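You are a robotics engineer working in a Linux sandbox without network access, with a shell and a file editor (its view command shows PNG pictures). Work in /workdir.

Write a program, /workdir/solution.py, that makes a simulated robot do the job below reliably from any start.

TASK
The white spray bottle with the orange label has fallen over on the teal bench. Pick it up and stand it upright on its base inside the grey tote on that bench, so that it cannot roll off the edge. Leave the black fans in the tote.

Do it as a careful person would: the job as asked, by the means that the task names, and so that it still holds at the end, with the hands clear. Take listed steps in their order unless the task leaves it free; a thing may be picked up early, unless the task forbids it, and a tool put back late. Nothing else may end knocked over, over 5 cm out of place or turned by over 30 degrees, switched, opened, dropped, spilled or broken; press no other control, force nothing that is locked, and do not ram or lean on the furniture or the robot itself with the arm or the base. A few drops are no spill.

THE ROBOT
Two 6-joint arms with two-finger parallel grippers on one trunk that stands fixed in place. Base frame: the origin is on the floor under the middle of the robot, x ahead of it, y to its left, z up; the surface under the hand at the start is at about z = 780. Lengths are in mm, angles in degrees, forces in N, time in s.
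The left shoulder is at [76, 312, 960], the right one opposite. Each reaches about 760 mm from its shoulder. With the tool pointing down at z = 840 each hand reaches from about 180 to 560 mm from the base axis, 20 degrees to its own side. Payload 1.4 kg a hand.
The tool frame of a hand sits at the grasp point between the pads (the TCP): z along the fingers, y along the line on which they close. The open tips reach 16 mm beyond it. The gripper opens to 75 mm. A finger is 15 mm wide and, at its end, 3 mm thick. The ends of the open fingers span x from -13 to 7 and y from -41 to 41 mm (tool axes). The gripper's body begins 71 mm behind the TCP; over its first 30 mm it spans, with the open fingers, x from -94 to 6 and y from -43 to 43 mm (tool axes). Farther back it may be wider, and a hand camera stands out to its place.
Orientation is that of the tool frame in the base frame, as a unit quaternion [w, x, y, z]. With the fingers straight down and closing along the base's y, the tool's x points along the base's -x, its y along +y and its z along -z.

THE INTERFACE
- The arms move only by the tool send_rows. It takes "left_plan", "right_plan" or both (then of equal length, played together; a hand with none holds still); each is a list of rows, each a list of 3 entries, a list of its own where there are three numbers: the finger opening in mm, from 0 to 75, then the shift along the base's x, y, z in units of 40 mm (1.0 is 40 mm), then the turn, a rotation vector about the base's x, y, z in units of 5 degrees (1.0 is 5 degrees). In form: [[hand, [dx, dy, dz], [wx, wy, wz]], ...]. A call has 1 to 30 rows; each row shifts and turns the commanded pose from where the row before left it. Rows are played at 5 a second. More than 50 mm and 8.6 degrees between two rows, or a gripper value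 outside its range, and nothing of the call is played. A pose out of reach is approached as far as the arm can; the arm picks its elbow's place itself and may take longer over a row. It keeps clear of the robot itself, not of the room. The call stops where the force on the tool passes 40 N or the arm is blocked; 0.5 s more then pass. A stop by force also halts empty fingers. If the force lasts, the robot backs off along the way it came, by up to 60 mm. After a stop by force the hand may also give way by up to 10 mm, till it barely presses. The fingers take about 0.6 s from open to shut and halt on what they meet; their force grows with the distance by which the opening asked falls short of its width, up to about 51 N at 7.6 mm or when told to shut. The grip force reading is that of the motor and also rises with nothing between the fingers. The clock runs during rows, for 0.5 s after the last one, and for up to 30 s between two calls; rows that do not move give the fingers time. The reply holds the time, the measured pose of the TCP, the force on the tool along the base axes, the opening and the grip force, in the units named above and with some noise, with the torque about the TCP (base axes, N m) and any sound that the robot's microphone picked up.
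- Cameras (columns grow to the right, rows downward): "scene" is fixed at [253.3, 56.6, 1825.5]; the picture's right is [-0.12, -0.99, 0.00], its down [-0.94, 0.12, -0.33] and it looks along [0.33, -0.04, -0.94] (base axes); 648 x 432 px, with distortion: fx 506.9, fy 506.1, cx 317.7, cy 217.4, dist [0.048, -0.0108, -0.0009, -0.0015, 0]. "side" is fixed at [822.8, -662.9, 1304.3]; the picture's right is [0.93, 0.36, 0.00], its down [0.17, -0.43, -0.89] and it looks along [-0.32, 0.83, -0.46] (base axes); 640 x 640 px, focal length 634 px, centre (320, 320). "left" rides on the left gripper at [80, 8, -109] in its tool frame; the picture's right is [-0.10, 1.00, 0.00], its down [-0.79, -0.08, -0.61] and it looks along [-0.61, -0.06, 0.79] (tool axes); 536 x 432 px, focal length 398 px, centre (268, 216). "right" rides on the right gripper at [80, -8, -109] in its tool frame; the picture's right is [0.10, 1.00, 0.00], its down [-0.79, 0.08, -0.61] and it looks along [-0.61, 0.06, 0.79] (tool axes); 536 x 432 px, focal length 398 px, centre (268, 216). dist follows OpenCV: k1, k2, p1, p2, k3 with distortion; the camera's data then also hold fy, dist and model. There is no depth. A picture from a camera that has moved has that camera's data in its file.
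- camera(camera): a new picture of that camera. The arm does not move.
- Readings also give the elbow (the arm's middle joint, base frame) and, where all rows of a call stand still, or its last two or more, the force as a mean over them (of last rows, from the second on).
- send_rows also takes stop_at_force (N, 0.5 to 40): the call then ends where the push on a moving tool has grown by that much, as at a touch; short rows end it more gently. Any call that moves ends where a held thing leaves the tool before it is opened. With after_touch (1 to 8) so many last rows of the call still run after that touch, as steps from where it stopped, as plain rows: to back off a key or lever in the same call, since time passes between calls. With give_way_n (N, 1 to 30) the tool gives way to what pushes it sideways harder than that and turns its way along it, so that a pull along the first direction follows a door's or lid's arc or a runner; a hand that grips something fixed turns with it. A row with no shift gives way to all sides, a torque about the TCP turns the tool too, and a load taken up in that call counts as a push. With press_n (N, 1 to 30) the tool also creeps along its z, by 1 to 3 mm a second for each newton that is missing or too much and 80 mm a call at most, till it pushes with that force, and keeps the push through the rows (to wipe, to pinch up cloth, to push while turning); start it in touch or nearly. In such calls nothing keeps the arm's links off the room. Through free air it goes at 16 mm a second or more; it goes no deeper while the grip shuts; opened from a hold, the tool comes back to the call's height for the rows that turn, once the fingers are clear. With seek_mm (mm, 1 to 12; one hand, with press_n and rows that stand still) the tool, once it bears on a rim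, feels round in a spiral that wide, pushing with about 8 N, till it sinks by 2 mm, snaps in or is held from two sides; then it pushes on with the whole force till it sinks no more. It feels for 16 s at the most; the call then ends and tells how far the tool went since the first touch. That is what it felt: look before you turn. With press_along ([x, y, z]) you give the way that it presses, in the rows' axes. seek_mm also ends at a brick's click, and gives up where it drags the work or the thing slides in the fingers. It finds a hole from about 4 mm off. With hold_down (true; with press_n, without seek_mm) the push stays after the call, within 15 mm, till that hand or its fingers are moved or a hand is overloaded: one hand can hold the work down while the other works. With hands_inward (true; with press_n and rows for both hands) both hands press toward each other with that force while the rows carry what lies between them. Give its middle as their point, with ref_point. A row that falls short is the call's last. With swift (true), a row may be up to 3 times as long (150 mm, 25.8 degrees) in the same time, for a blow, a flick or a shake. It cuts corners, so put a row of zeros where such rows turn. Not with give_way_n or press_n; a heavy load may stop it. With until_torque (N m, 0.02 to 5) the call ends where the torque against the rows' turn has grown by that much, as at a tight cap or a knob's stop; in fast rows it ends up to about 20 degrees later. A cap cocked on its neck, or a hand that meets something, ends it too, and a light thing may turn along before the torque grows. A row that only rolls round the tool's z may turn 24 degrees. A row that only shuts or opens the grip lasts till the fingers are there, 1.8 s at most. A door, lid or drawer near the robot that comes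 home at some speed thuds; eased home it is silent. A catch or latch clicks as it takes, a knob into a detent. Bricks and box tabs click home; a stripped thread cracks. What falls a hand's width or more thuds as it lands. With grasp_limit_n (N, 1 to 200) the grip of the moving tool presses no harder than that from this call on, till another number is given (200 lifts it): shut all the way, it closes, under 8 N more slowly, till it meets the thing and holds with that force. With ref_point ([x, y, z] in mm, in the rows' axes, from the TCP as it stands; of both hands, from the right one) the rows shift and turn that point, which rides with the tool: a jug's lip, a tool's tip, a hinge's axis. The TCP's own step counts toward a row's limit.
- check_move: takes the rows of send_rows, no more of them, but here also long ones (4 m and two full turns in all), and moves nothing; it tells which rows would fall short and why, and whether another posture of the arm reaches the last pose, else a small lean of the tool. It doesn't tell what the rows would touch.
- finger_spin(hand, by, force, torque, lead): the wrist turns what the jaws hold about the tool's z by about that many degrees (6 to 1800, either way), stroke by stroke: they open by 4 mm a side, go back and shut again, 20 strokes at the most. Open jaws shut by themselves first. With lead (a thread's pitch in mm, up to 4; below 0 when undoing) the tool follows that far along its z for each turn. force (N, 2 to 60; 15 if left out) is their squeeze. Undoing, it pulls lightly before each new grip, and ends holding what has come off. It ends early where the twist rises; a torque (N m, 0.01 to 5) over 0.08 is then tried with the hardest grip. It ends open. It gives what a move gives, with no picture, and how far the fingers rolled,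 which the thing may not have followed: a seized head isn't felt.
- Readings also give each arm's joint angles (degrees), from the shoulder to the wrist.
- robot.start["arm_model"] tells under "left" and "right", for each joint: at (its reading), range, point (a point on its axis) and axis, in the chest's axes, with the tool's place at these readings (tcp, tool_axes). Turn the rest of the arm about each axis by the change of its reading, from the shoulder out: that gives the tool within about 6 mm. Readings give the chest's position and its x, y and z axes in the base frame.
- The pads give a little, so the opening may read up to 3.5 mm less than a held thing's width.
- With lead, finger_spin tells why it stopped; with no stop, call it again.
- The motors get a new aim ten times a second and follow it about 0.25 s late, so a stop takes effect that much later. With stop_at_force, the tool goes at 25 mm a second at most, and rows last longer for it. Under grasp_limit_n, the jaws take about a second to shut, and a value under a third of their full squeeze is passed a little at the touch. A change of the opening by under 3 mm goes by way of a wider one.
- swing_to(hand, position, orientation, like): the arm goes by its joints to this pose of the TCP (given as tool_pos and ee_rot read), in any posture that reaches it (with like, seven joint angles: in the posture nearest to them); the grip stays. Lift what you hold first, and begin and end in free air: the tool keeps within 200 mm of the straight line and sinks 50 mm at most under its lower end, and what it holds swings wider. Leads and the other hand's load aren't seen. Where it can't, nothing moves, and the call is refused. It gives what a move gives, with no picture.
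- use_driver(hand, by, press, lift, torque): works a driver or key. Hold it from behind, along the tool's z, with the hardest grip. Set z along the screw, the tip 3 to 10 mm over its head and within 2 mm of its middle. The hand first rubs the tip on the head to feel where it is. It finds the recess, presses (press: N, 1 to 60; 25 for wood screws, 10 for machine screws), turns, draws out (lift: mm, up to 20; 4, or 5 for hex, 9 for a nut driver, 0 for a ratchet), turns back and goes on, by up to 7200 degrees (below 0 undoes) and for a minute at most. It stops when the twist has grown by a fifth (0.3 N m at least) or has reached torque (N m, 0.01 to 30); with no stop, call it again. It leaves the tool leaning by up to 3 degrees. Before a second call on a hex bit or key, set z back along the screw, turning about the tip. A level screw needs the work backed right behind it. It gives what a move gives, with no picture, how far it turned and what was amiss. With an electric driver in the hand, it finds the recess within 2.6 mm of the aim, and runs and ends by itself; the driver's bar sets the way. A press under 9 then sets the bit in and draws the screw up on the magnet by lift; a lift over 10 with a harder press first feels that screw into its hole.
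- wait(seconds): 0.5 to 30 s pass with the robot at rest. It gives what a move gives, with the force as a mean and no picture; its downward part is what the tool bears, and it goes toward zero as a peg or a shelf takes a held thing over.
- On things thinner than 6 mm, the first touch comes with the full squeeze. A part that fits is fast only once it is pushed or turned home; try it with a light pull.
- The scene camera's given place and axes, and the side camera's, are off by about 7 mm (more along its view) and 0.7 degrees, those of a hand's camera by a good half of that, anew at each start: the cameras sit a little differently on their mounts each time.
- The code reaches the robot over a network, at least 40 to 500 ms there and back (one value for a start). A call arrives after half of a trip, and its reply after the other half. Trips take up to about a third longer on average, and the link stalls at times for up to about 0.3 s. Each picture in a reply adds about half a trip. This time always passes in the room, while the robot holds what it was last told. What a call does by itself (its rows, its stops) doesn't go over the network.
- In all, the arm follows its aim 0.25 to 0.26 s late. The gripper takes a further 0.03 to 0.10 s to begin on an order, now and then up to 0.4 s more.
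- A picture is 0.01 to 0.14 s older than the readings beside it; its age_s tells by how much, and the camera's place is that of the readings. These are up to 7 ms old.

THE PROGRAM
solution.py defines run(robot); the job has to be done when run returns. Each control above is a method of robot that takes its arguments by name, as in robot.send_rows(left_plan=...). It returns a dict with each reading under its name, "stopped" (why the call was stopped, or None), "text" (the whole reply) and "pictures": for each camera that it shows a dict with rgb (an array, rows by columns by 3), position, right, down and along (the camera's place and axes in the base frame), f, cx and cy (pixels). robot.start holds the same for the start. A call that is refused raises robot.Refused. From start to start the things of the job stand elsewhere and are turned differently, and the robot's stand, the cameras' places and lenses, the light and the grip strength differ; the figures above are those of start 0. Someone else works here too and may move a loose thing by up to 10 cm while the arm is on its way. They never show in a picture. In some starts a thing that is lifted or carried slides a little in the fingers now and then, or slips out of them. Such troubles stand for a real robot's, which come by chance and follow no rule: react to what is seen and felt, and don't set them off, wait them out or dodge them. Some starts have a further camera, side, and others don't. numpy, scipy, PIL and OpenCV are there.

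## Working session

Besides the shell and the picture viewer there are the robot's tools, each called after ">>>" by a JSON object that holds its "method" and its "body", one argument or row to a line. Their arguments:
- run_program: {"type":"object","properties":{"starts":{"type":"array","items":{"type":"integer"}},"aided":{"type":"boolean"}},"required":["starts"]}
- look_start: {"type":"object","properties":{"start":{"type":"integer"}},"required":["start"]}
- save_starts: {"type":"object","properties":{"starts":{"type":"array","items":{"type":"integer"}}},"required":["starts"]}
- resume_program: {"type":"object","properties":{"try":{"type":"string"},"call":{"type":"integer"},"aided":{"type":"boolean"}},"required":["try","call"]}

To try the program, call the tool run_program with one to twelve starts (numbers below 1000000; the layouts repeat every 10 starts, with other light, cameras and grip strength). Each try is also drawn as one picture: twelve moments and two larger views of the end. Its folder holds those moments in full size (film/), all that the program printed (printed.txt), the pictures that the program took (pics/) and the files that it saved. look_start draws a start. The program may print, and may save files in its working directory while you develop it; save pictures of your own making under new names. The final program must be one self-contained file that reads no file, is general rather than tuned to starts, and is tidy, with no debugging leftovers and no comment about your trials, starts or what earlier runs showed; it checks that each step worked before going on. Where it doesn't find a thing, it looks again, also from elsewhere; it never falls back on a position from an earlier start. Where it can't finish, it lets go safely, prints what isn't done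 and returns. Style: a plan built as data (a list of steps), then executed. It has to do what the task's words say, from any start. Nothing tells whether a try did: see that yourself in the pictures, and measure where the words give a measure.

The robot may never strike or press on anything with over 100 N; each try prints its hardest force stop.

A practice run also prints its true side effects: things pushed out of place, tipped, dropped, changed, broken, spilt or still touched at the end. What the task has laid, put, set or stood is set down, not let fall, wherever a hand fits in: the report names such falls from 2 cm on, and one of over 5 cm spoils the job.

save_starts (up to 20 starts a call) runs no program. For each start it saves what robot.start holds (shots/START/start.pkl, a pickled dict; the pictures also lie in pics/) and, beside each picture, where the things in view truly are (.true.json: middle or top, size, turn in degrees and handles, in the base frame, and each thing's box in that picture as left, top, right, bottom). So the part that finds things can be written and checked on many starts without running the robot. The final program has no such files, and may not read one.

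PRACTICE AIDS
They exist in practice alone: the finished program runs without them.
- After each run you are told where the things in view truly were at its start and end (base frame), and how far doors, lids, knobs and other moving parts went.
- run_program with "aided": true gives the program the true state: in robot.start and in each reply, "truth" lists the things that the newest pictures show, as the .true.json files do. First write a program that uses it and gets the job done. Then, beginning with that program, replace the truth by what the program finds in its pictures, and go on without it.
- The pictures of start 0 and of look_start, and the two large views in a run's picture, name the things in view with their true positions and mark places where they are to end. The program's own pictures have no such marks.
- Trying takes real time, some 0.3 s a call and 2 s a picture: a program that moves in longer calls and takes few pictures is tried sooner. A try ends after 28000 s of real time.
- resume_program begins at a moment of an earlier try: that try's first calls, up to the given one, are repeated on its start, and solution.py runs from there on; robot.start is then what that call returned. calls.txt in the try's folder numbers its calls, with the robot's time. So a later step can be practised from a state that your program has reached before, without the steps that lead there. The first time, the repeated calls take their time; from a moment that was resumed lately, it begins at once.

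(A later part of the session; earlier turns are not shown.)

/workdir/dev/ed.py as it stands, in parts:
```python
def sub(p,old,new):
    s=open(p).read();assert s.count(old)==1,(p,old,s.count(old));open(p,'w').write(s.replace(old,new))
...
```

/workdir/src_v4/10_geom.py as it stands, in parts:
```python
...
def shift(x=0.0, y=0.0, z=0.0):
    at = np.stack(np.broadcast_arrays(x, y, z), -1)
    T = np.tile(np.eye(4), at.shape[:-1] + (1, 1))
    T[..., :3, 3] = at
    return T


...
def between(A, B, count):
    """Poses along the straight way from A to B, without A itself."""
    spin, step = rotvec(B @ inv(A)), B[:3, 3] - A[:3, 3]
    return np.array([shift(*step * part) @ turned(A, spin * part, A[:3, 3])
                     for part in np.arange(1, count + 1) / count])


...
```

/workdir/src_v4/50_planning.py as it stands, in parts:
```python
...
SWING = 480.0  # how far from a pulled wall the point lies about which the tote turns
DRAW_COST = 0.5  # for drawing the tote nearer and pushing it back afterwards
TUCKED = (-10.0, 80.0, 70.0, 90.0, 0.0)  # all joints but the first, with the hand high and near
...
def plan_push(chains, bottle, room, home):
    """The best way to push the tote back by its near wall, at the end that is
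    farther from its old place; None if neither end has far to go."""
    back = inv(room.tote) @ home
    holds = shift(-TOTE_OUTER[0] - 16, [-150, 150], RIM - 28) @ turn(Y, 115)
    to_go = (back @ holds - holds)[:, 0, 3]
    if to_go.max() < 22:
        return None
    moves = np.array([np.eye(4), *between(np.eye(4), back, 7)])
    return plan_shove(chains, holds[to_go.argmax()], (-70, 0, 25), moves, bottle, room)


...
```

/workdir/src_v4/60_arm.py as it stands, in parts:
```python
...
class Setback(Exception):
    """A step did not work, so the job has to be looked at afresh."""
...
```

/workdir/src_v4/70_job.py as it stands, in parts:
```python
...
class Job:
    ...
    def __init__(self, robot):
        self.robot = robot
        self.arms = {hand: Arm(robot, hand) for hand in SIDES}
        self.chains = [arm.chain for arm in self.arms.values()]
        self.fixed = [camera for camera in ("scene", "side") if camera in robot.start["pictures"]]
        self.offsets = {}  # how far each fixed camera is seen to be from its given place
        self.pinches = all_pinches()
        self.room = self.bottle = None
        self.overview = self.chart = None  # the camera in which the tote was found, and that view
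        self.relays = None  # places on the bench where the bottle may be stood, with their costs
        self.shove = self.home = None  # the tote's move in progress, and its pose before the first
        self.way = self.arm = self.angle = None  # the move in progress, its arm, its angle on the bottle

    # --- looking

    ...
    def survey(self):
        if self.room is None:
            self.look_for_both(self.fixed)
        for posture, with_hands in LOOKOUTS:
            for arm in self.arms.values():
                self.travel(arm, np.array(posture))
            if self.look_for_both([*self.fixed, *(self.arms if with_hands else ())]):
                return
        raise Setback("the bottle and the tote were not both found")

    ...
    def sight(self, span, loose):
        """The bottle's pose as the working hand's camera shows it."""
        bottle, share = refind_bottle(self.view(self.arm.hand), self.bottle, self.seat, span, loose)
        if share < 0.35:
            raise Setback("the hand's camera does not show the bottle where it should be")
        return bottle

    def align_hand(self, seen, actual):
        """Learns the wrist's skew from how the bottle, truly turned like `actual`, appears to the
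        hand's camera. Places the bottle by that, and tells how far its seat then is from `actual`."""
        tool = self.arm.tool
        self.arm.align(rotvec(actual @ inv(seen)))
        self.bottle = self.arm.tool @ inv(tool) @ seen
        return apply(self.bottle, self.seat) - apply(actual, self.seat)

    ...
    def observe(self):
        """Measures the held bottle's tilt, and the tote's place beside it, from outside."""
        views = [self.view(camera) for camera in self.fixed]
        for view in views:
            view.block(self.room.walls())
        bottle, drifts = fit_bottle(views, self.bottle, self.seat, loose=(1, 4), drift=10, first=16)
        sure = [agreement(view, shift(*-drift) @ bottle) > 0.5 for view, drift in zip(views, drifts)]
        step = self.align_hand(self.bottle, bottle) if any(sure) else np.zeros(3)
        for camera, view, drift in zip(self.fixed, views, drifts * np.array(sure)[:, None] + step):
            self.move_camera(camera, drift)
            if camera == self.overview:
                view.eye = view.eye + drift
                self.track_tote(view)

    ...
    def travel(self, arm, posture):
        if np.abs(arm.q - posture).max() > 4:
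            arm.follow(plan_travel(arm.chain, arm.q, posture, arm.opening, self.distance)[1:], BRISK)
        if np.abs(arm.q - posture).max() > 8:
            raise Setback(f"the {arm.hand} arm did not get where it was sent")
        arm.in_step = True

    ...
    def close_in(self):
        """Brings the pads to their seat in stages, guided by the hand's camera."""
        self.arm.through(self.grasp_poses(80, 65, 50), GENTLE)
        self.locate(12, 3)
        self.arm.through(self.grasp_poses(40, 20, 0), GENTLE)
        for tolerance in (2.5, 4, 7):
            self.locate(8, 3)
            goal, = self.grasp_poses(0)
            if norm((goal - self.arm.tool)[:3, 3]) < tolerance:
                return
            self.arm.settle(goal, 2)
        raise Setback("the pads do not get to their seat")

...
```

```bash
cd /workdir; python3 - <<'E'
exec(open('dev/ed.py').read())
p='src/70_job.py'
sub(p,"""        self.way = self.arm = self.angle = None  # the move in progress, its arm, its angle on the bottle
""","""        self.way = self.arm = self.angle = None  # the move in progress, its arm, its angle on the bottle
        self.clear_sight = False  # whether the hand's camera last showed the bottle beyond doubt
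""")
sub(p,"""            raise Setback("the hand's camera does not show the bottle where it should be")
        return bottle
""","""            raise Setback("the hand's camera does not show the bottle where it should be")
        self.clear_sight = share > 0.78
        return bottle
""")
sub(p,"""        step = self.align_hand(self.bottle, bottle) if any(sure) else np.zeros(3)
""","""        step = np.zeros(3)
        if any(sure) and self.clear_sight:
            step = self.align_hand(self.bottle, bottle)
        elif any(sure):
            self.bottle = bottle
""")
sub(p,"""                self.travel(arm, np.array(posture))
""","""                self.travel(arm, np.array(posture))
                arm.skew[:] = 0
""")
sub(p,"for tolerance in (2.5, 4, 7):","for tolerance in (2.5, 4, 7, 10):")
p='src/50_planning.py'
sub(p,"""DRAW_COST = 0.5""","""OVERTRAVEL = 18.0  # how much farther the soft arm is sent than the tote is to be pushed
DRAW_COST = 0.5""")
sub(p,"if to_go.max() < 22:","if to_go.max() < 28:")
sub(p,"between(np.eye(4), back, 7)","between(np.eye(4), shift(OVERTRAVEL) @ back, 7)")
E
dev/build.sh dev
```

```text
1747 solution.py
```

>>> {"method": "run_program", "body": {
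  "starts": [50,51,52,53,54,55,56,57],
  "aided": true
}}

```text
start 50: the program ran to its end; ended at 94 s after 37 calls; force stops 0; side effects: none; picture: runs/023_start50/film.png
truly, at the start (base frame, mm): spray bottle middle [512.0, 100.0, 915.0], turned 0.0 degrees; grey fan tote 3 top [763.0, 0.0, 784.0], turned 0.0 degrees; spare fan middle [820.0, 2.0, 793.0], turned 45.0 degrees; spray bottle trigger middle [476.0, 100.0, 1005.0], turned to -0.0 degrees (shut 0.0, open 20.0)
truly, at the end (base frame, mm): spray bottle middle [703.0, 93.0, 919.0], turned 28.0 degrees; grey fan tote 3 top [763.0, 0.0, 784.0], turned 0.0 degrees; spare fan middle [820.0, 2.0, 793.0], turned 45.0 degrees
truly, parts that move: spray bottle trigger turns from 0 (shut) to 20 (open) degrees: -0 at the start, -0 to -0 on the way, -0 at the end
Done: the bottle stands upright in the tote.

start 51: the program ran to its end; ended at 262 s after 89 calls; force stops 0; side effects: none; picture: runs/023_start51/film.png
truly, at the start (base frame, mm): spray bottle middle [340.0, 204.0, 833.0], turned -78.0 degrees; grey fan tote 3 top [730.0, 43.0, 784.0], turned 0.0 degrees; spare fan middle [787.0, 45.0, 793.0], turned 45.0 degrees; spray bottle trigger middle [249.0, 207.0, 799.0], turned to -0.0 degrees (shut 0.0, open 20.0)
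truly, at the end (base frame, mm): spray bottle middle [664.0, 124.0, 919.0], turned -59.0 degrees; grey fan tote 3 top [730.0, 43.0, 784.0], turned 0.0 degrees; spare fan middle [787.0, 45.0, 793.0], turned 45.0 degrees
truly, parts that move: spray bottle trigger turns from 0 (shut) to 20 (open) degrees: -0 at the start, -0 to -0 on the way, -0 at the end
Setback: the move was stopped in row 19 (left hand): the held thing left the tool; the commanded pose is now the measured one
Setback: the move was stopped in row 14 (left hand): the held thing left the tool; the commanded pose is now the measured one
Done: the bottle stands upright in the tote.

start 52: the program ran to its end; ended at 295 s after 99 calls; force stops 0; side effects: none; picture: runs/023_start52/film.png
truly, at the start (base frame, mm): spray bottle middle [512.0, 150.0, 915.0], turned 0.0 degrees; grey fan tote 3 top [745.0, 50.0, 784.0], turned 0.0 degrees; spare fan middle [802.0, 52.0, 793.0], turned 45.0 degrees; spray bottle trigger middle [476.0, 150.0, 1005.0], turned to -0.0 degrees (shut 0.0, open 20.0)
truly, at the end (base frame, mm): spray bottle middle [671.0, 157.0, 919.0], turned -61.0 degrees; grey fan tote 3 top [745.0, 50.0, 784.0], turned 0.0 degrees; spare fan middle [802.0, 52.0, 793.0], turned 45.0 degrees
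truly, parts that move: spray bottle trigger turns from 0 (shut) to 20 (open) degrees: -0 at the start, -0 to -0 on the way, -0 at the end
Setback: the move was stopped in row 9 (left hand): the held thing left the tool; the commanded pose is now the measured one
Setback: the move was stopped in row 14 (left hand): the held thing left the tool; the commanded pose is now the measured one
Setback: the move was stopped in row 13 (left hand): the held thing left the tool; the commanded pose is now the measured one
Done: the bottle stands upright in the tote.

start 53: the program ran to its end; ended at 91 s after 36 calls; force stops 0; side effects: none; picture: runs/023_start53/film.png
truly, at the start (base frame, mm): spray bottle middle [562.0, 200.0, 915.0], turned 0.0 degrees; grey fan tote 3 top [730.0, -56.0, 784.0], turned 0.0 degrees; spare fan middle [787.0, -54.0, 793.0], turned 45.0 degrees; spray bottle trigger middle [526.0, 200.0, 1005.0], turned to -0.0 degrees (shut 0.0, open 20.0); grey fan tote 3 middle [730.0, -56.0, 840.0], turned 90.0 degrees; spare fan middle [801.0, -179.0, 793.0], turned 26.0 degrees
truly, at the end (base frame, mm): spray bottle middle [655.0, 31.0, 919.0], turned -75.0 degrees; grey fan tote 3 top [730.0, -56.0, 784.0], turned 0.0 degrees; spare fan middle [787.0, -54.0, 793.0], turned 45.0 degrees
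truly, parts that move: spray bottle trigger turns from 0 (shut) to 20 (open) degrees: -0 at the start, -0 to -0 on the way, -0 at the end
Done: the bottle stands upright in the tote.

start 54: the program ran to its end; ended at 212 s after 84 calls; force stops 0; side effects: none; picture: runs/023_start54/film.png
truly, at the start (base frame, mm): spray bottle middle [352.0, 197.0, 833.0], turned -77.0 degrees; grey fan tote 3 top [730.0, 264.0, 784.0], turned 0.0 degrees; spare fan middle [787.0, 266.0, 793.0], turned 45.0 degrees; spray bottle trigger middle [261.0, 200.0, 799.0], turned to -0.0 degrees (shut 0.0, open 20.0)
truly, at the end (base frame, mm): spray bottle middle [677.0, 298.0, 919.0], turned 46.0 degrees; grey fan tote 3 top [730.0, 264.0, 784.0], turned 0.0 degrees; spare fan middle [787.0, 266.0, 793.0], turned 45.0 degrees; spray bottle trigger middle [652.0, 272.0, 1009.0], turned to -0.0 degrees (shut 0.0, open 20.0)
truly, parts that move: spray bottle trigger turns from 0 (shut) to 20 (open) degrees: -0 at the start, -0 to -0 on the way, -0 at the end
Setback: the move was stopped in row 13 (left hand): the held thing left the tool; the commanded pose is now the measured one
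Setback: the hand's camera does not show the bottle where it should be
Done: the bottle stands upright in the tote.

start 55: the program ran to its end; ended at 195 s after 70 calls; force stops 0; side effects: none; picture: runs/023_start55/film.png
truly, at the start (base frame, mm): spray bottle middle [612.0, 150.0, 915.0], turned 0.0 degrees; grey fan tote 3 top [780.0, -114.0, 784.0], turned 0.0 degrees; spare fan middle [837.0, -112.0, 793.0], turned 45.0 degrees; spray bottle trigger middle [576.0, 150.0, 1005.0], turned to -0.0 degrees (shut 0.0, open 20.0)
truly, at the end (base frame, mm): spray bottle middle [716.0, -181.0, 919.0], turned 59.0 degrees; grey fan tote 3 top [780.0, -114.0, 784.0], turned 0.0 degrees; spare fan middle [837.0, -112.0, 793.0], turned 45.0 degrees
truly, parts that move: spray bottle trigger turns from 0 (shut) to 20 (open) degrees: -0 at the start, -0 to -0 on the way, -0 at the end
Done: the bottle stands upright in the tote.

start 56: the program ran to its end; ended at 233 s after 81 calls; force stops 0; side effects: none; picture: runs/023_start56/film.png
truly, at the start (base frame, mm): spray bottle middle [397.0, 199.0, 833.0], turned -77.0 degrees; grey fan tote 3 top [780.0, 153.0, 784.0], turned 0.0 degrees; spare fan middle [837.0, 155.0, 793.0], turned 45.0 degrees; spray bottle trigger middle [305.0, 202.0, 799.0], turned to -0.0 degrees (shut 0.0, open 20.0)
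truly, at the end (base frame, mm): spray bottle middle [732.0, 201.0, 919.0], turned -59.0 degrees; grey fan tote 3 top [780.0, 153.0, 784.0], turned 0.0 degrees; spare fan middle [837.0, 155.0, 793.0], turned 45.0 degrees
truly, parts that move: spray bottle trigger turns from 0 (shut) to 20 (open) degrees: -0 at the start, -0 to -0 on the way, -0 at the end
Setback: the move was stopped in row 23 (left hand): the arm was blocked; the commanded pose is now the measured one
Done: the bottle stands upright in the tote.

start 57: the program ran to its end; ended at 283 s after 88 calls; force stops 3, the hardest at 40 N; side effects: none; picture: runs/023_start57/film.png
truly, at the start (base frame, mm): spray bottle middle [754.0, 185.0, 868.0], turned -85.0 degrees; grey fan tote 3 top [708.0, 50.0, 784.0], turned 0.0 degrees; spare fan middle [765.0, 51.0, 793.0], turned 46.0 degrees
truly, at the end (base frame, mm): spray bottle middle [579.0, 201.0, 919.0], turned -88.0 degrees; grey fan tote 3 top [697.0, 74.0, 784.0], turned 4.0 degrees; spare fan middle [762.0, 74.0, 793.0], turned 48.0 degrees; spray bottle trigger middle [578.0, 238.0, 1009.0], turned to -0.0 degrees (shut 0.0, open 20.0)
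truly, parts that move: spray bottle trigger turns from 0 (shut) to 20 (open) degrees: -0 at the start, -0 to -0 on the way, -0 at the end
Setback: the move was stopped in row 6 (left hand): the force on the tool passed its limit at 40 N (the readings are from after the stop); the commanded pose is now the measured one
Setback: the move was stopped in row 13 (left hand): the force on the tool passed its limit at 40 N (the readings are from after the stop); the commanded pose is now the measured one
Setback: the move was stopped in row 9 (left hand): the force on the tool passed its limit at 40 N (the readings are from after the stop); the commanded pose is now the measured one
Done: the bottle stands upright in the tote.
```

```bash
cd /workdir; grep -vE "^Step: (check that not|go near|look at)" runs/023_start52/dev.txt | cut -c1-250 | head -120
```

```text
   look True scene tote (array([751.,  60.]), -0.4, [[809.0, 59.0], [818.0, -64.0], [825.0, 176.0]]) bottle [520. 163. 780.] up [ 0.  0. 57.] yaw -0 | err head [ 4. 13.  0.] base [ 4. 13.  0.] rot [-0.   0.  -0.4] true tilt 0.0 33s
     move l t=13.7 n=1 w=0.0 at [ 310.  476. 1152.] err [0.3 0.6 4.5] [ 0.4 -0.5  0.1] dq [-0.   0.1 -0.9  0.2  0.1  0.1] gap 75.1
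     move r t=19.7 n=1 w=0.0 at [ 310. -474. 1153.] err [0.6 0.5 5. ] [-0.6 -0.9 -0.6] dq [ 0.4 -0.4 -0.5 -0.2  0.6  0.7] gap 75.0
   look True scene tote (array([751.,  60.]), -0.4, [[809.0, 59.0], [817.0, -64.0], [828.0, 175.0]]) bottle [520. 163. 780.] up [-0. -0. 57.] yaw -1 | err head [ 4. 13.  0.] base [ 4. 13.  0.] rot [ 0.  -0.  -0.5] true tilt 0.0 22s
   way 0.87 left seat [ -2.   0. 253.] az 0 ang 90.0->90.0 end [695. 130. 784.] up [ 0.  0. 57.] yaw -60 top 943 lean 6 6s
     move l t=40.6 n=2 w=0.0 at [ 403.  165. 1027.] err [-0.3  0.8 -1.3] [-0.2  0.1  0.1] dq [-0.1  0.   0.2 -0.2  0.   0.3] gap 75.1
     sight a=0.91 moved [  4.3  -9.7 -23.1] [ 1.4  1.8 -0.7] tcp_b [-121.3    9.4  265.7] z_b [57.3  0.8  1.8] | err head [  8.   4. -23.] base [  0.   9. -23.] rot [ 1.4  1.9 -1.2] true tilt 0.0
Step: close in on it
     move l t=45.7 n=3 w=0.0 at [ 470.  157. 1019.] err [0.2 0.7 2. ] [ 0.  -0.2 -0.3] dq [-0.2 -0.3  0.   0.  -0.5 -0.2] gap 75.1
     sight a=0.93 moved [3.3 2.5 1. ] [ 0.3  1.2 -0.2] tcp_b [-59.1  -2.1 247.9] z_b [57.3 -0.   1.4] | err head [ 14.   8. -10.] base [  8.   9. -10.] rot [ 0.3  1.2 -0.8] true tilt 0.0
     move l t=49.2 n=3 w=0.0 at [ 525.  159. 1021.] err [ 1.  -0.  -3.1] [ 0.1  0.4 -0.1] dq [-0.1  0.4 -0.1  0.1 -0.3  0.1] gap 75.1
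     sight a=0.80 moved [1.9 1.7 0.6] [-0.3  0.2  0.3] tcp_b [ -6.9  -1.6 244.4] z_b [57.3 -0.5 -0.2] | err head [16. 10. -3.] base [15.  9. -3.] rot [-0.3  0.3 -0.2] true tilt 0.0
     move l t=51.7 n=1 w=0.0 at [ 527.  159. 1024.] err [ 1.  -0.4 -1.7] [ 0.1  0.2 -0.1] dq [-0.1  0.3 -0.2  0.1 -0.2  0. ] gap 75.1
     move l t=53.3 n=1 w=0.0 at [ 526.  159. 1025.] err [-0.2 -1.  -0.4] [0.1 0.  0. ] dq [ 0.2  0.1 -0.  -0.1  0.2 -0.1] gap 75.1
     sight a=0.82 moved [-0.7 -1.5  0.1] [-0.1  0.1 -0.1] tcp_b [ -5.5   0.5 247.5] z_b [57.3  0.1  0. ] | err head [16.  8. -2.] base [15.  7. -2.] rot [-0.2  0.1 -0.6] true tilt 0.0
     skew [-3.9  0.6 -0.9] offs [[12.0, -5.0, -2.0], [12.0, -5.0, -2.0]] miss [ 0.5  0.5 -0.5]
Step: pinch it firmly
     fingers (0, 200.0) gap 24.0 force 51.3 at [ 525.  157. 1027.]
     sight a=0.91 moved [-1.4  5.4 -0.4] [-0.3 -0.  -0.5] tcp_b [ -5.   -6.9 248.7] z_b [57.3  0.   0.1] | err head [15.  8. -2.] base [14. 12. -2.] rot [ 0.8 -0.  -1.1] true tilt 1.1
Step: lift it
     move l t=69.1 n=9 w=8.0 at [ 521.  164. 1053.] err [-2.3 -0.2  1.3] [ 0.1  0.1 -0.6] dq [-0.1 -0.3 -0.1  0.7 -0.7 -0.2] gap 24.0 model [ 2.7  2.3  6.7 -0. ] q [ -2.  15. 116. -42.  25.   0.]
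     sight a=0.84 moved [ 0.6  0.  -0.3] [-0.2 -0.1  0. ] tcp_b [ -5.3  -7.4 249. ] z_b [57.3 -0.  -0.2] | err head [21. 13. -1.] base [27. 15. -1.] rot [ 0.4 -1.3 -1.2] true tilt 1.7
     move l t=72.8 n=8 w=8.0 at [ 520.  164. 1166.] err [ -2.4  -0.1 -25.8] [  0.3 -12.4  -0.4] dq [ -0.1  -0.9  14.5 -26.3  -0.5   0.4] gap 0.0 model [0. 0. 0. 0.] q [ -2.   8. 106. -36.  25.   1.]
Setback: the move was stopped in row 9 (left hand): the held thing left the tool; the commanded pose is now the measured one
     fingers (75.0,) gap 74.8 force 0.0 at [ 520.  164. 1166.]
     move l t=78.5 n=8 w=0.0 at [ 472.  261. 1185.] err [ 1.2 -1.1  3.8] [ 0.  -1.1  0.4] dq [ 0.2 -0.2 -0.2 -0.4  0.7 -0.4] gap 74.8
     move l t=88.8 n=2 w=0.0 at [ 307.  476. 1156.] err [-2.8  1.   8. ] [ 0.9 -0.7 -0.3] dq [-0.5 -0.4 -1.3  0.6 -0.2 -0.8] gap 74.8
   look True scene tote (array([751.,  60.]), -0.4, [[809.0, 59.0], [818.0, -64.0], [825.0, 176.0]]) bottle [512. 163. 780.] up [-0. -0. 57.] yaw -63 | err head [ 4. 14.  0.] base [ 5. 13.  0.] rot [-0.1 -0.1 -0.7] true tilt 0.1 12s
   way 1.20 left seat [ -2.   0. 249.] az 0 ang 90.0->90.0 end [696. 130. 784.] up [ 0.  0. 57.] yaw -60 top 943 lean 6 1s
     move l t=109.3 n=3 w=0.0 at [ 457.  267. 1025.] err [-3.2  0.1  0.9] [ 0.   0.1 -0.3] dq [-0.2 -0.7  0.3  1.  -0.5 -0.6] gap 74.8
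     sight a=0.83 moved [  6.3  -5.4 -12.4] [-1.   2.8 -1.1] tcp_b [-125.1   -8.8  256.3] z_b [57.3  0.8  0.2] | err head [ 11.   8. -12.] base [ -1.   4. -12.] rot [-1.2  2.7 -1.8] true tilt 0.1
Step: close in on it
     move l t=114.5 n=3 w=0.0 at [ 497.  211. 1011.] err [-3.8 -0.8 -5. ] [-0.2  1.3 -0.3] dq [-0.  -0.   0.7  0.5 -0.3  0.1] gap 74.8
     sight a=0.86 moved [ 2.1 -1.4 -0.4] [0.4 0.8 0. ] tcp_b [-59.   -4.8 238.6] z_b [57.3 -0.4  0.4] | err head [20. 11. -9.] base [17. 12. -9.] rot [ 0.4  0.8 -0.7] true tilt 0.1
     move l t=118.1 n=3 w=0.0 at [ 526.  166. 1021.] err [0.6 1.  0.1] [-0.1  0.2 -0.2] dq [-0.2  0.2 -0.4  0.3 -0.4  0.1] gap 74.8
     sight a=0.77 moved [ 1.4 -0.6  1.4] [-0.4  0.6  0.6] tcp_b [ -7.8   0.2 242.7] z_b [57.3 -0.8 -0.1] | err head [22. 10. -2.] base [19.  8. -2.] rot [-0.3  0.6 -0.2] true tilt 0.1
     skew [-3.9  0.4 -0.3] offs [[16.0, -5.0, -2.0], [16.0, -5.0, -2.0]] miss [-0.7  1.7 -1.3]
Step: pinch it firmly
     fingers (0, 200.0) gap 23.8 force 50.8 at [ 524.  164. 1020.]
     sight a=0.80 moved [ 4.1  4.1 -0.5] [-0.8 -0.  -0.9] tcp_b [ -5.1  -7.2 243.3] z_b [57.3 -0.3 -0.9] | err head [20. 11. -3.] base [24. 10. -3.] rot [-0.2 -1.  -1.1] true tilt 1.2
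Step: lift it
     move l t=125.8 n=9 w=8.0 at [ 529.  165. 1101.] err [ 5.7  0.3 55.2] [  0.4 -11.3   0.4] dq [ 0.1 -3.  -2.9 -5.3  0.5 -0.2] gap 0.0 model [0. 0. 0. 0.] q [ -2.  14. 112. -47.  24.  -1.]
Setback: the move was stopped in row 14 (left hand): the held thing left the tool; the commanded pose is now the measured one
     fingers (75.0,) gap 75.0 force 0.1 at [ 529.  165. 1101.]
     move l t=131.5 n=8 w=0.0 at [ 481.  265. 1119.] err [-0.9  1.   1.4] [-0.1 -0.7  0.2] dq [-0.2  0.2  0.3 -2.7  0.2  1.6] gap 75.0
     move l t=141.9 n=2 w=0.0 at [ 307.  477. 1152.] err [-2.9  1.6  3.7] [0.9 0.  0.1] dq [-0.2 -0.3 -0.5  0.3  0.5 -0.6] gap 75.0
   look True scene tote (array([751.,  60.]), -0.4, [[809.0, 59.0], [818.0, -64.0], [825.0, 176.0]]) bottle [508. 167. 780.] up [ 0.  0. 57.] yaw -64 | err head [ 4. 14. -0.] base [ 4. 15. -0.] rot [ 0.3  0.1 -0.6] true tilt 0.3 11s
   way 1.40 left seat [ -2.   0. 253.] az 0 ang 90.0->90.0 end [696. 130. 784.] up [ 0.  0. 57.] yaw -60 top 943 lean 6 2s
     move l t=161.7 n=2 w=0.0 at [ 454.  272. 1026.] err [-2.7  0.4 -2.5] [-0.5  0.3 -0.4] dq [-0.3  1.   1.  -5.4 -0.6  3.9] gap 75.0
     sight a=0.82 moved [  6.7  -4.8 -12.7] [-2.1  2.5 -1.1] tcp_b [-124.6   -8.7  259.5] z_b [57.3  0.7 -0.5] | err head [ 11.   9. -13.] base [ -1.   1. -12.] rot [-1.8  2.6 -1.7] true tilt 0.3
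Step: close in on it
     move l t=166.9 n=3 w=0.0 at [ 492.  215. 1010.] err [-4.3 -1.3 -2.9] [ 0.1  0.5 -0.9] dq [-0.  -0.2  0.5  0.8 -0.9 -0.6] gap 75.0
     sight a=0.87 moved [ 2.8 -1.4 -1.4] [ 1.2  0.9 -0. ] tcp_b [-59.   -6.4 245. ] z_b [57.3 -0.9  1.1] | err head [ 21.  12. -16.] base [ 17.  15. -16.] rot [ 0.9  0.7 -0.7] true tilt 0.3
     move l t=170.4 n=3 w=0.0 at [ 521.  169. 1019.] err [-0.3 -0.3 -2.5] [-0.  -0.1  0.2] dq [ 0.1  0.2  0.5 -0.8  0.2  0. ] gap 75.0
     sight a=0.78 moved [0.4 0.3 0.7] [-0.4  0.3  0.4] tcp_b [ -5.8  -0.8 244.9] z_b [57.3 -0.2 -0.2] | err head [21. 11. -5.] base [20.  9. -5.] rot [-0.4  0.3 -0.4] true tilt 0.3
     move l t=172.9 n=1 w=0.0 at [ 524.  172. 1024.] err [3.3 2.1 2.9] [ 0.  -0.3  0.4] dq [-0.2  0.1 -0.8  0.4  0.1 -0.1] gap 75.0
     move l t=174.5 n=1 w=0.0 at [ 522.  169. 1023.] err [ 1.1 -0.5  2. ] [ 0.  -0.3  0. ] dq [ 0.1 -0.  -0.3  0.1  0.1 -0.1] gap 75.0
     sight a=0.79 moved [-0.2  0.3 -0.1] [ 0. -0. -0.] tcp_b [ -4.7   0.8 250.1] z_b [57.3  0.   0.1] | err head [20. 11. -7.] base [20. 11. -7.] rot [-0.  -0.  -0.8] true tilt 0.3
     skew [-2.3  0.7 -1.6] offs [[16.0, -3.0, -7.0], [16.0, -3.0, -7.0]] miss [ 1.3 -0.8  2.1]
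Step: pinch it firmly
     fingers (0, 200.0) gap 23.6 force 51.3 at [ 520.  167. 1024.]
     sight a=0.85 moved [ 4.8  2.8 -0.1] [-0.2  0.6 -0.2] tcp_b [ -3.4  -7.5 250.7] z_b [57.3 -0.1  0.2] | err head [21. 12. -7.] base [23. 13. -7.] rot [ 0.  -0.5 -1. ] true tilt 1.2
Step: lift it
     move l t=182.4 n=9 w=8.0 at [ 521.  168. 1046.] err [ 0.9  0.6 -3.2] [0.2 0.6 0.2] dq [-0.   0.2 -0.1  0.9  0.1 -0.5] gap 23.6 model [ 2.6  2.2  6.4 -0.2] q [ -3.  17. 117. -43.  23.   1.]
     sight a=0.86 moved [-0.2 -0.   0.5] [ 0.1 -0.2 -0. ] tcp_b [ -3.4  -7.3 250.2] z_b [57.3 -0.1  0.2] | err head [20. 13. -6.] base [24. 13. -6.] rot [-0.  -1.  -0.8] true tilt 1.8
     move l t=186.8 n=8 w=8.0 at [ 514.  167. 1213.] err [-6.2 -0.6 19.6] [  0.8 -12.4   0.2] dq [  0.1  -2.8   5.5 -14.4   0.2  -0.7] gap 0.0 model [0. 0. 0. 0.] q [ -3.   7.  97. -26.  23.   1.]
Setback: the move was stopped in row 13 (left hand): the held thing left the tool; the commanded pose is now the measured one
     fingers (75.0,) gap 74.9 force 0.0 at [ 514.  167. 1213.]
     move l t=192.8 n=8 w=0.0 at [ 467.  267. 1232.] err [-0.3  1.2  3.7] [ 0.  -1.6  0.6] dq [-0.2 -0.1  0.2 -2.4  0.6  0.8] gap 74.9
     move l t=203.6 n=2 w=0.0 at [ 306.  474. 1151.] err [-3.5 -0.5  3.4] [ 0.2 -0.2 -0.1] dq [-0.4 -0.4 -0.4  0.6 -0.3 -0.4] gap 74.9
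   look True scene tote (array([751.,  60.]), -0.4, [[809.0, 59.0], [818.0, -64.0], [825.0, 176.0]]) bottle [517. 174. 780.] up [ 0.  0. 57.] yaw -64 | err head [ 5. 14. -0.] base [ 5. 15. -0.] rot [ 0.1  0.  -0.8] true tilt 0.1 11s
   way 1.53 left seat [ -2.   0. 249.] az 0 ang 100.0->100.0 end [696. 138. 784.] up [ 0.  0. 57.] yaw -60 top 945 lean 10 1s
     move l t=222.9 n=1 w=0.0 at [ 463.  278. 1042.] err [-2.7  0.2 -2.2] [-0.1 -0.2  0.2] dq [-0.2 -0.7  1.5 -1.4 -0.1  0.4] gap 74.9
     sight a=0.78 moved [ 4.  -9.6  1.5] [-3.5  2.8 -0.5] tcp_b [-126.5   -3.7  264.3] z_b [ 56.1   1.4 -11.7] | err head [9. 5. 2.] base [ -3. -10.   2.] rot [-3.5  2.8 -1.3] true tilt 0.1
Step: close in on it
     move l t=228.0 n=3 w=0.0 at [ 500.  221. 1023.] err [-2.6 -1.  -3.1] [ 0.1 -0.5 -0.5] dq [ 0.  -0.2  1.  -0.7 -0.4 -0.7] gap 74.9
     sight a=0.85 moved [ 3.5  1.  -3.6] [0.8 0.2 0.4] tcp_b [-57.   -6.  253.3] z_b [56.6 -0.8 -9. ] | err head [ 19.  12. -11.] base [ 18.  16. -11.] rot [ 0.8  0.2 -0.4] true tilt 0.1
     move l t=231.4 n=3 w=0.0 at [ 525.  174. 1016.] err [-2.9 -2.8 -2.4] [-0.1  0.1  0.1] dq [ 0.4 -0.4  1.3 -1.2  0.4  0.6] gap 74.9
     sight a=0.76 moved [ 1.4  1.2 -0.4] [0.2 0.4 0.4] tcp_b [ -5.1  -5.5 242.7] z_b [56.5 -0.3 -9.6] | err head [20. 12. -7.] base [18. 13. -7.] rot [ 0.3  0.4 -0.4] true tilt 0.1
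     move l t=234.1 n=1 w=0.0 at [ 527.  176. 1018.] err [-1.5 -1.  -1.5] [0.1 0.1 0.1] dq [ 0.2 -0.2  0.6 -0.3  0.3  0.1] gap 74.9
     move l t=235.7 n=1 w=0.0 at [ 527.  177. 1017.] err [-1.3 -0.5 -2.1] [0.  0.6 0.1] dq [ 0.1 -0.   0.2  0.4  0.2  0.1] gap 74.9
     sight a=0.75 moved [0.8 2.1 0.2] [-0.1 -0.   0.3] tcp_b [ -5.4  -2.9 242.5] z_b [ 56.4  -0.3 -10.3] | err head [21. 13. -6.] base [20. 13. -6.] rot [ 0.   0.  -0.5] true tilt 0.1
     skew [-1.4  0.8 -2.9] offs [[15.0, -1.0, -6.0], [15.0, -1.0, -6.0]] miss [-2.  -2.5 -2.3]
Step: pinch it firmly
     fingers (0, 200.0) gap 23.8 force 50.5 at [ 526.  176. 1017.]
     sight a=0.79 moved [3.3 2.2 0.4] [-0.5  0.5 -0.4] tcp_b [ -4.9  -7.3 242.4] z_b [ 56.3  -0.  -10.5] | err head [18. 13. -6.] base [20. 14. -6.] rot [ 0.3 -0.4 -1.1] true tilt 1.2
Step: lift it
     move l t=243.8 n=9 w=8.0 at [ 525.  178. 1038.] err [-0.8  1.4 -3.4] [0.5 0.4 0.3] dq [-0.1 -0.1  0.2  0.9  0.4 -0.8] gap 23.8 model [2.7 2.3 5.9 2.7] q [ -3.  15. 105.  -4.  26. -23.]
     sight a=0.79 moved [ 0.5 -0.1 -0.2] [-0.   0.3  0. ] tcp_b [ -5.2  -7.6 242.6] z_b [ 56.4  -0.  -10.3] | err head [18. 12. -4.] base [21. 13. -4.] rot [ 0.1 -0.7 -1.3] true tilt 1.8
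     move l t=250.0 n=8 w=8.0 at [ 523.  177. 1189.] err [-2.3  0.3  1.5] [-0.   0.1  0.1] dq [-0.  -0.4  0.2  0.3  0.   0.1] gap 23.8 model [2.7 2.3 6.  2.7] q [ -3.  15.  71.  29.  25. -22.]
     sight a=0.78 moved [ 0.2  0.2 -0. ] [-0.1  0.1  0.3] tcp_b [ -5.2  -7.9 242.6] z_b [ 56.3  -0.3 -10.4] | err head [18. 12. -4.] base [19. 11. -5.] rot [-0.  -0.3 -1.2] true tilt 1.1
     observe [530. 178. 944.] up [ 1.  0. 57.] yaw -63 skew [-1.   2.3 -2.9] offs [[16.0, 5.0, -14.0], [12.0, 10.0, -12.0]] fans 3 tote [762.  59.] | err head [20. 14. -7.] base [20. 17. -7.] rot [0.6 0.1 0.1] true tilt 1.1
Step: choose its spot
   way 0.92 left seat [ -2.   0. 249.] az 0 ang 100.0->100.0 end [700. 162. 784.] up [ 0.  0. 57.] yaw -61 top 945 lean 10 0s
Step: carry it over the spot
     move l t=257.8 n=8 w=8.0 at [ 647.  171. 1185.] err [-2.2 -1.2  2.7] [ 0.1 -0.7 -0.2] dq [ 0.1 -1.   1.4 -1.1 -0.  -0.2] gap 23.8 model [3.6 2.6 8.5 0.9] q [ -1.  40.  43.  14.  29. -15.]
     sight a=0.78 moved [ 0.1  0.1 -0.1] [-0.5  0.2  0.1] tcp_b [ -5.1  -8.  242.6] z_b [ 56.3  -0.4 -10.7] | err head [22. 15. -5.] base [24. 16. -4.] rot [-0.  -0.4  0.5] true tilt 10.2
     observe [698. 160. 946.] up [-10.   2.  56.] yaw -62 skew [-0.4  1.9 -3.4] offs [[16.0, 8.0, -14.0], [14.0, 12.0, -10.0]] fans 3 tote [763.  64.] | err head [21. 15. -6.] base [22. 16. -6.] rot [ 0.1 -0.2  0.2] true tilt 10.2
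Step: lower it
     move l t=265.7 n=8 w=8.0 at [ 686.  165. 1056.] err [-4.8 -1.7 -2.6] [-0.1  0.9 -0.1] dq [ 0.1 -1.8  3.6 -1.1  0.   0.2] gap 23.8 model [3.7 2.4 6.7 2.2] q [ -0.  55.  38.  20.  30. -20.]
     move l t=268.3 n=1 w=8.0 at [ 687.  169. 1048.] err [ -3.9   1.9 -10.6] [ 0.2  2.2 -0. ] dq [-0.2 -0.3  1.5  1.4 -0.1 -0.6] gap 23.8 model [3.7 2.4 6.7 2.2] q [ -0.  57.  36.  22.  30. -21.]
     move l t=271.2 n=1 w=8.0 at [ 689.  166. 1048.] err [ -1.4  -1.5 -11.1] [-0.1  1.3  0. ] dq [ 0.1 -0.6  3.1 -1.5  0.1  0.3] gap 23.8 model [3.7 2.4 6.7 2.2] q [ -0.  56.  37.  19.  30. -20.]
     sight a=0.81 moved [ 0.7 -0.2  1. ] [-0.5  0.1  0.4] tcp_b [ -5.7  -8.4 241.5] z_b [ 56.2  -0.7 -11.1] | err head [22. 14. -4.] base [20. 14. -4.] rot [-0.   0.5  0. ] true tilt 1.1
     move l t=277.2 n=2 w=0.0 at [ 685.  170. 1019.] err [-5.5  2.2 -4.8] [-0.2  1.2  0.1] dq [-0.3 -1.5  3.3 -0.8 -0.2  0.2] gap 23.8
     sight a=0.79 moved [ 0.4  0.9 -0.3] [-0.1  0.3  0.1] tcp_b [ -5.2  -9.1 241.8] z_b [ 56.2  -0.8 -11. ] | err head [21. 15. -7.] base [17. 15. -7.] rot [-0.1  0.9  0.6] true tilt 0.6
Step: check that it stands
     observe [694. 172. 776.] up [ 0. -0. 57.] yaw -61 skew [-0.2  2.1 -4.8] offs [[17.0, 8.0, -15.0], [15.0, 13.0, -12.0]] fans 3 tote [763.  62.] | err head [21. 16. -8.] base [22. 19. -8.] rot [ 0.6 -0.1  0.5] true tilt 0.6
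Step: let go of it
     fingers (75.0,) gap 75.1 force 0.1 at [ 686.  171. 1018.]
Step: take the hand away
     move l t=286.0 n=8 w=0.0 at [ 632.  267. 1066.] err [-2.6  0.4 -0.1] [-0.1  0.6  0.5] dq [-0.1 -0.9  1.3 -0.3  0.4  0.5] gap 75.1
     move l t=294.3 n=1 w=0.0 at [ 306.  474. 1147.] err [-4.  -0.8 -0.8] [-0.9  1.   0.2] dq [-0.4  0.5 -0.9  1.8 -0.2 -0.1] gap 75.1
   look True scene tote (array([751.,  60.]), -0.3, [[809.0, 59.0], [817.0, -64.0], [828.0, 176.0]]) bottle [679. 167. 784.] up [-0.  0. 57.] yaw -62 | mid err [ 6. 13. -0.] 10s
Done: the bottle stands upright in the tote.
```

View /workdir/runs/023_start52/film.png

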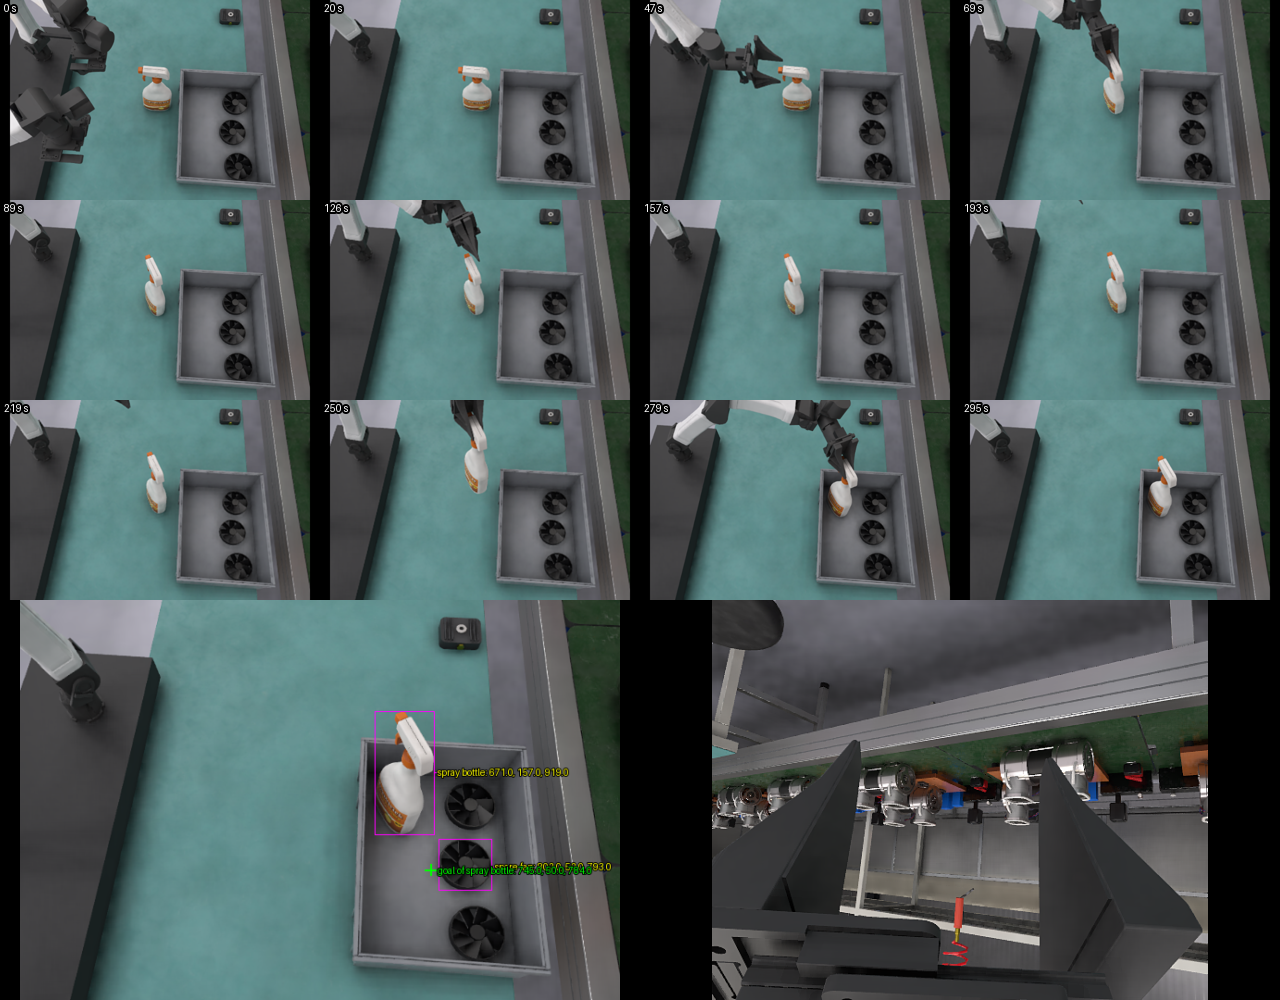

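```bash
cd /workdir; for s in 51 54 56; do echo "== $s"; grep -B7 -A7 -E "^Setback" runs/023_start$s/dev.txt | cut -c1-235; done
```

```text
== 51
     sight a=0.83 moved [-0.7 -1.9 -0.3] [ 0.3  0.2 -0.3] tcp_b [ -6.1   0.7 248.3] z_b [ 56.4   0.  -10.1] | err head [-2.  9. -1.] base [-3. 10. -1.] rot [0.3 0.3 0.1] true tilt 0.1
     skew [-0.3  1.2  1. ] offs [[14.0, -7.0, -0.0], [14.0, -7.0, -0.0]] miss [ 0.8  0.6 -0.4]
Step: pinch it firmly
     fingers (0, 200.0) gap 23.7 force 58.0 at [ 474.  222. 1028.]
     sight a=0.84 moved [0.3 6.2 0.3] [-0.7  0.2  0. ] tcp_b [ -5.6  -6.  248.1] z_b [ 56.4  -0.5 -10.1] | err head [-1. 10.  0.] base [-2. 12.  0.] rot [0.5 0.2 0.4] true tilt 1.2
Step: lift it
     move l t=119.7 n=9 w=8.0 at [ 477.  223. 1101.] err [ 3.4 -4.  47.7] [  0.4 -10.3  -2.4] dq [ 0.  -2.5 -1.7 -7.1 -2.7  1.2] gap 0.1 model [0. 0. 0. 0.] q [-10.  -3. 118. -14.  25. -19.]
Setback: the move was stopped in row 19 (left hand): the held thing left the tool; the commanded pose is now the measured one
     fingers (75.0,) gap 74.6 force 0.2 at [ 478.  223. 1101.]
     move l t=125.5 n=8 w=0.0 at [ 416.  313. 1130.] err [-1.3 -1.2 -5.2] [-0.3  1.1  0.3] dq [ 0.2 -0.4  1.4 -1.2  0.5  1.4] gap 74.6
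     move l t=134.8 n=2 w=0.0 at [ 305.  473. 1147.] err [-4.6 -1.8 -1.3] [-0.3  0.6 -0.1] dq [-0.3 -0.4  0.3  0.8 -0.2 -0.4] gap 74.6
   look True scene tote (array([713.,  61.]), 0.4, [[768.0, 60.0], [775.0, -63.0], [779.0, 178.0]]) bottle [455. 226. 780.] up [-0. -0. 57.] yaw -49 | err head [-14.  15.   0.] base [-14.  15.   0.] rot [-0.  -0.   0.7] true tilt 0.1 1
   way 1.00 left seat [ -2.   0. 249.] az 0 ang 100.0->100.0 end [656. 139. 784.] up [ 0.  0. 57.] yaw -60 top 943 lean 6 2s
Step: go near the bottle
     move l t=153.5 n=2 w=0.0 at [ 377.  312. 1047.] err [-1.8 -0.   3.5] [ 0.4 -0.8 -0.1] dq [-0.2 -0.7 -0.1  0.7 -0.3 -0.8] gap 74.6
--
     sight a=0.79 moved [-0.3  0.2  0.2] [-0.1 -0.1  0.1] tcp_b [ -5.7  -1.5 244. ] z_b [ 56.4  -0.3 -10. ] | err head [4. 9. 0.] base [5. 9. 0.] rot [-0.  -0.1  0.7] true tilt 0.1
     skew [-0.3  1.3  1.7] offs [[18.0, -6.0, -1.0], [18.0, -6.0, -1.0]] miss [-0.4 -1.8 -0.7]
Step: pinch it firmly
     fingers (0, 200.0) gap 23.8 force 58.1 at [ 468.  222. 1025.]
     sight a=0.81 moved [2.5 2.7 0.3] [-0.4  0.4 -0. ] tcp_b [ -5.   -5.9 245. ] z_b [ 56.4  -0.3 -10.2] | err head [ 2.  9. -0.] base [ 4. 11. -0.] rot [ 0.4 -0.5 -0.2] true tilt 1.1
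Step: lift it
     move l t=170.1 n=9 w=8.0 at [ 475.  221. 1103.] err [ 7.6 -0.5 53.3] [  1.5 -11.6  -1.1] dq [-0.1 -2.6 -2.5 -6.2 -1.1 -0.4] gap 0.0 model [0. 0. 0. 0.] q [ -8.  -7. 124. -20.  33. -15.]
Setback: the move was stopped in row 14 (left hand): the held thing left the tool; the commanded pose is now the measured one
     fingers (75.0,) gap 75.0 force 0.1 at [ 475.  221. 1103.]
     move l t=175.5 n=8 w=0.0 at [ 402.  304. 1128.] err [-1.4 -0.7 -7.7] [-0.4  0.9 -0.3] dq [-0.   0.2  0.8  0.8 -0.3 -0.9] gap 75.0
     move l t=184.8 n=2 w=0.0 at [ 310.  475. 1144.] err [ 0.5  0.5 -3.6] [-0.8  0.5  0.2] dq [-0.2  0.5  0.1  0.3 -0.3  0.2] gap 75.0
   look True scene tote (array([713.,  61.]), 0.4, [[768.0, 60.0], [775.0, -63.0], [779.0, 178.0]]) bottle [447. 228. 780.] up [ 0. -0. 57.] yaw -49 | err head [-13.  15.  -0.] base [-14.  16.  -0.] rot [0.2 0.2 0.6] true tilt 0.3 12s
   way 1.15 left seat [ -2.   0. 253.] az 0 ang 100.0->100.0 end [656. 139. 784.] up [ 0.  0. 57.] yaw -60 top 943 lean 6 1s
Step: go near the bottle
     move l t=203.8 n=2 w=0.0 at [ 370.  316. 1049.] err [-0.3  1.   1.5] [ 0.4 -0.7  0.1] dq [-0.2 -0.4  0.1 -0.1 -0.1 -0.4] gap 75.0
== 54
     sight a=0.86 moved [-0.1 -0.1 -1.1] [ 0.   0.1 -0. ] tcp_b [  1.2   0.7 259.1] z_b [-56.8   0.4  -7.4] | err head [-1. -2.  2.] base [-1. -5.  3.] rot [ 0.1 -0.4 -0.7] true tilt 88.6
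     skew [ 0.1  0.6 -2.8] offs [[13.0, -13.0, 2.0], [13.0, -13.0, 2.0]] miss [-0.6  0.7  0. ]
Step: pinch it lightly
     fingers (0, 20.0) gap 24.5 force 20.5 at [225. 195. 840.]
     sight a=0.77 moved [ 0.1 -3.   0.1] [ 1.8  0.1 -1.1] tcp_b [ -1.9   4.7 261.7] z_b [-56.9  -1.4  -7. ] | err head [-0. -3.  2.] base [ -0. -11.   4.] rot [-0.3 -0.5 -1.7] true tilt 88.6
Step: tip it up
     move l t=44.9 n=15 w=0.0 at [224. 188. 921.] err [-233.3   -3.4 -113.5] [ 8.  31.2  5.3] dq [ 21.9 -15.2  25.8  27.4   6.4  27.4] gap 0.0
Setback: the move was stopped in row 13 (left hand): the held thing left the tool; the commanded pose is now the measured one
     fingers (75.0,) gap 75.2 force 0.1 at [224. 188. 921.]
     move l t=50.1 n=8 w=0.0 at [ 189.  179. 1027.] err [-0.8  0.8  2. ] [ 0.6  0.  -0.3] dq [ 0.3  0.3 -0.6  0.8  0.3  0. ] gap 75.2
     move l t=54.9 n=1 w=0.0 at [ 312.  476. 1150.] err [2.4 0.9 2.2] [ 0.1 -0.3  0.1] dq [ 0.1  0.5 -0.8  0.   0.   0.2] gap 75.2
   look True scene tote (array([714., 267.]), -0.6, [[769.0, 271.0], [783.0, 145.0], [788.0, 385.0]]) bottle [468. 205. 834.] up [-57.  -1.   1.] yaw -81 | err head [-13.  11.  -1.] base [-13.   8.   1.] rot [ 0.2 -0.4 -0.7] true tilt 
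   way 0.92 left seat [ -2.   0. 249.] az 0 ang 260.0->132.5 end [447. 204. 780.] up [ 0. -0. 57.] yaw -6 top 834 lean 6 1s
Step: go near the bottle
     move l t=73.5 n=2 w=0.0 at [198. 190. 950.] err [1.3 0.6 2.2] [-0.4 -0.9 -0. ] dq [-0.1 -0.8  0.  -0.1  0.3 -0.2] gap 75.2
Step: check that nothing has moved
Step: look at the bottle closely
     sight a=0.28 moved [ 19.4  -5.4 -11. ] [-2.6 -2.7 -0.5] tcp_b [123.6   1.7 286. ] z_b [-56.7   2.3  -8.1] | err head [  6.   6. -12.] base [6. 0. 2.] rot [-2.4 -3.1 -1.2] true tilt 88.6
Setback: the hand's camera does not show the bottle where it should be
     move l t=83.5 n=2 w=0.0 at [ 309.  477. 1151.] err [-0.7  1.9  2.8] [ 0.4 -0.5  0.4] dq [-0.3 -0.2 -0.2 -0.3  0.1  0. ] gap 75.2
   look True scene tote (array([714., 267.]), -0.6, [[769.0, 271.0], [783.0, 145.0], [788.0, 385.0]]) bottle [468. 204. 834.] up [-57.  -1.   1.] yaw -80 | err head [-13.  11.  -1.] base [-13.   8.   1.] rot [ 0.2 -0.3 -0.7] true tilt 
   way 1.01 left seat [ -2.   0. 253.] az 0 ang 265.0->130.0 end [446. 204. 780.] up [ 0.  0. 57.] yaw -6 top 834 lean 6 1s
Step: go near the bottle
     move l t=98.1 n=1 w=0.0 at [198. 194. 952.] err [-4.4  4.6  2.5] [ 0.5  0.2 -0.1] dq [-0.  -1.   0.3  1.2  0.3 -0.1] gap 75.2
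Step: check that nothing has moved
Step: look at the bottle closely
== 56
     move l t=119.0 n=8 w=8.0 at [ 504.  202. 1197.] err [1.2 0.6 1.3] [-0.4  0.1  0.4] dq [-0.1  0.1  0.  -0.9  0.3  1. ] gap 24.0 model [ 2.4  2.3  6.  -0. ] q [ -7.   4.  96. -11.  22.   2.]
     sight a=0.89 moved [-0.2  0.5 -0.1] [-0.1 -0.1 -0.2] tcp_b [ -4.6  -0.2 250.5] z_b [57.3  0.3 -0.5] | err head [ -9. -13.   7.] base [ -6. -12.   7.] rot [ 0.1 -0.6 -0.6] true tilt 1.3
     observe [505. 194. 945.] up [ 0.  1. 57.] yaw -61 skew [ 4.  -2.4  2.8] offs [[-10.0, -7.0, 4.0], [-2.0, -12.0, 2.0]] fans 3 tote [776. 143.] | err head [ -9. -13.   7.] base [ -7. -12.   7.] rot [ 0.1 -0.3 -0.5] true tilt 1.3
Step: choose its spot
   way 0.66 left seat [ -2.   0. 253.] az 0 ang 90.0->90.0 end [720. 189. 784.] up [ 0.  0. 57.] yaw -60 top 945 lean 10 0s
Step: carry it over the spot
     move l t=126.1 n=8 w=8.0 at [ 677.  199. 1140.] err [  2.2  -0.8 -51.6] [-0.8 10.9 -1.4] dq [-0.1  2.3  1.4  6.9 -1.5  0.3] gap 24.0 model [ 2.3  1.4  6.9 -1.5] q [-5. 48. 46. -7. 24.  5.]
Setback: the move was stopped in row 23 (left hand): the arm was blocked; the commanded pose is now the measured one
     move l t=147.4 n=74 w=0.0 at [ 496.  193. 1035.] err [-1.3 -3.5  1. ] [-0.4 -0.1 -0.4] dq [ 0.5 -0.2  0.   0.   0.1  0.3] gap 24.0
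     fingers (75.0,) gap 75.0 force 0.0 at [ 496.  197. 1034.]
     move l t=152.5 n=8 w=0.0 at [ 387.  205. 1064.] err [ 0.4 -0.6  3.7] [-0.4 -0.5  0.3] dq [ 0.3  0.  -0.3 -0.3  0.7  0.1] gap 75.0
     move l t=159.4 n=2 w=0.0 at [ 310.  474. 1146.] err [ 0.5 -0.9 -1.3] [-0.2  0.5 -0.1] dq [ 0.3  0.4 -0.3  0.5  0.2  0.1] gap 75.0
   look True scene tote (array([786., 150.]), 0.1, [[847.0, 149.0], [856.0, 23.0], [862.0, 269.0]]) bottle [510. 195. 780.] up [-0.  0. 57.] yaw -6 | err head [ 1. -2. -0.] base [ 1. -2. -0.] rot [ 0.   0.1 -0.6] true tilt 0.1 10s
   way 1.24 left seat [ -2.   0. 249.] az 0 ang 90.0->90.0 end [722. 172. 784.] up [ 0.  0. 57.] yaw -60 top 945 lean 10 2s
Step: go near the bottle
```

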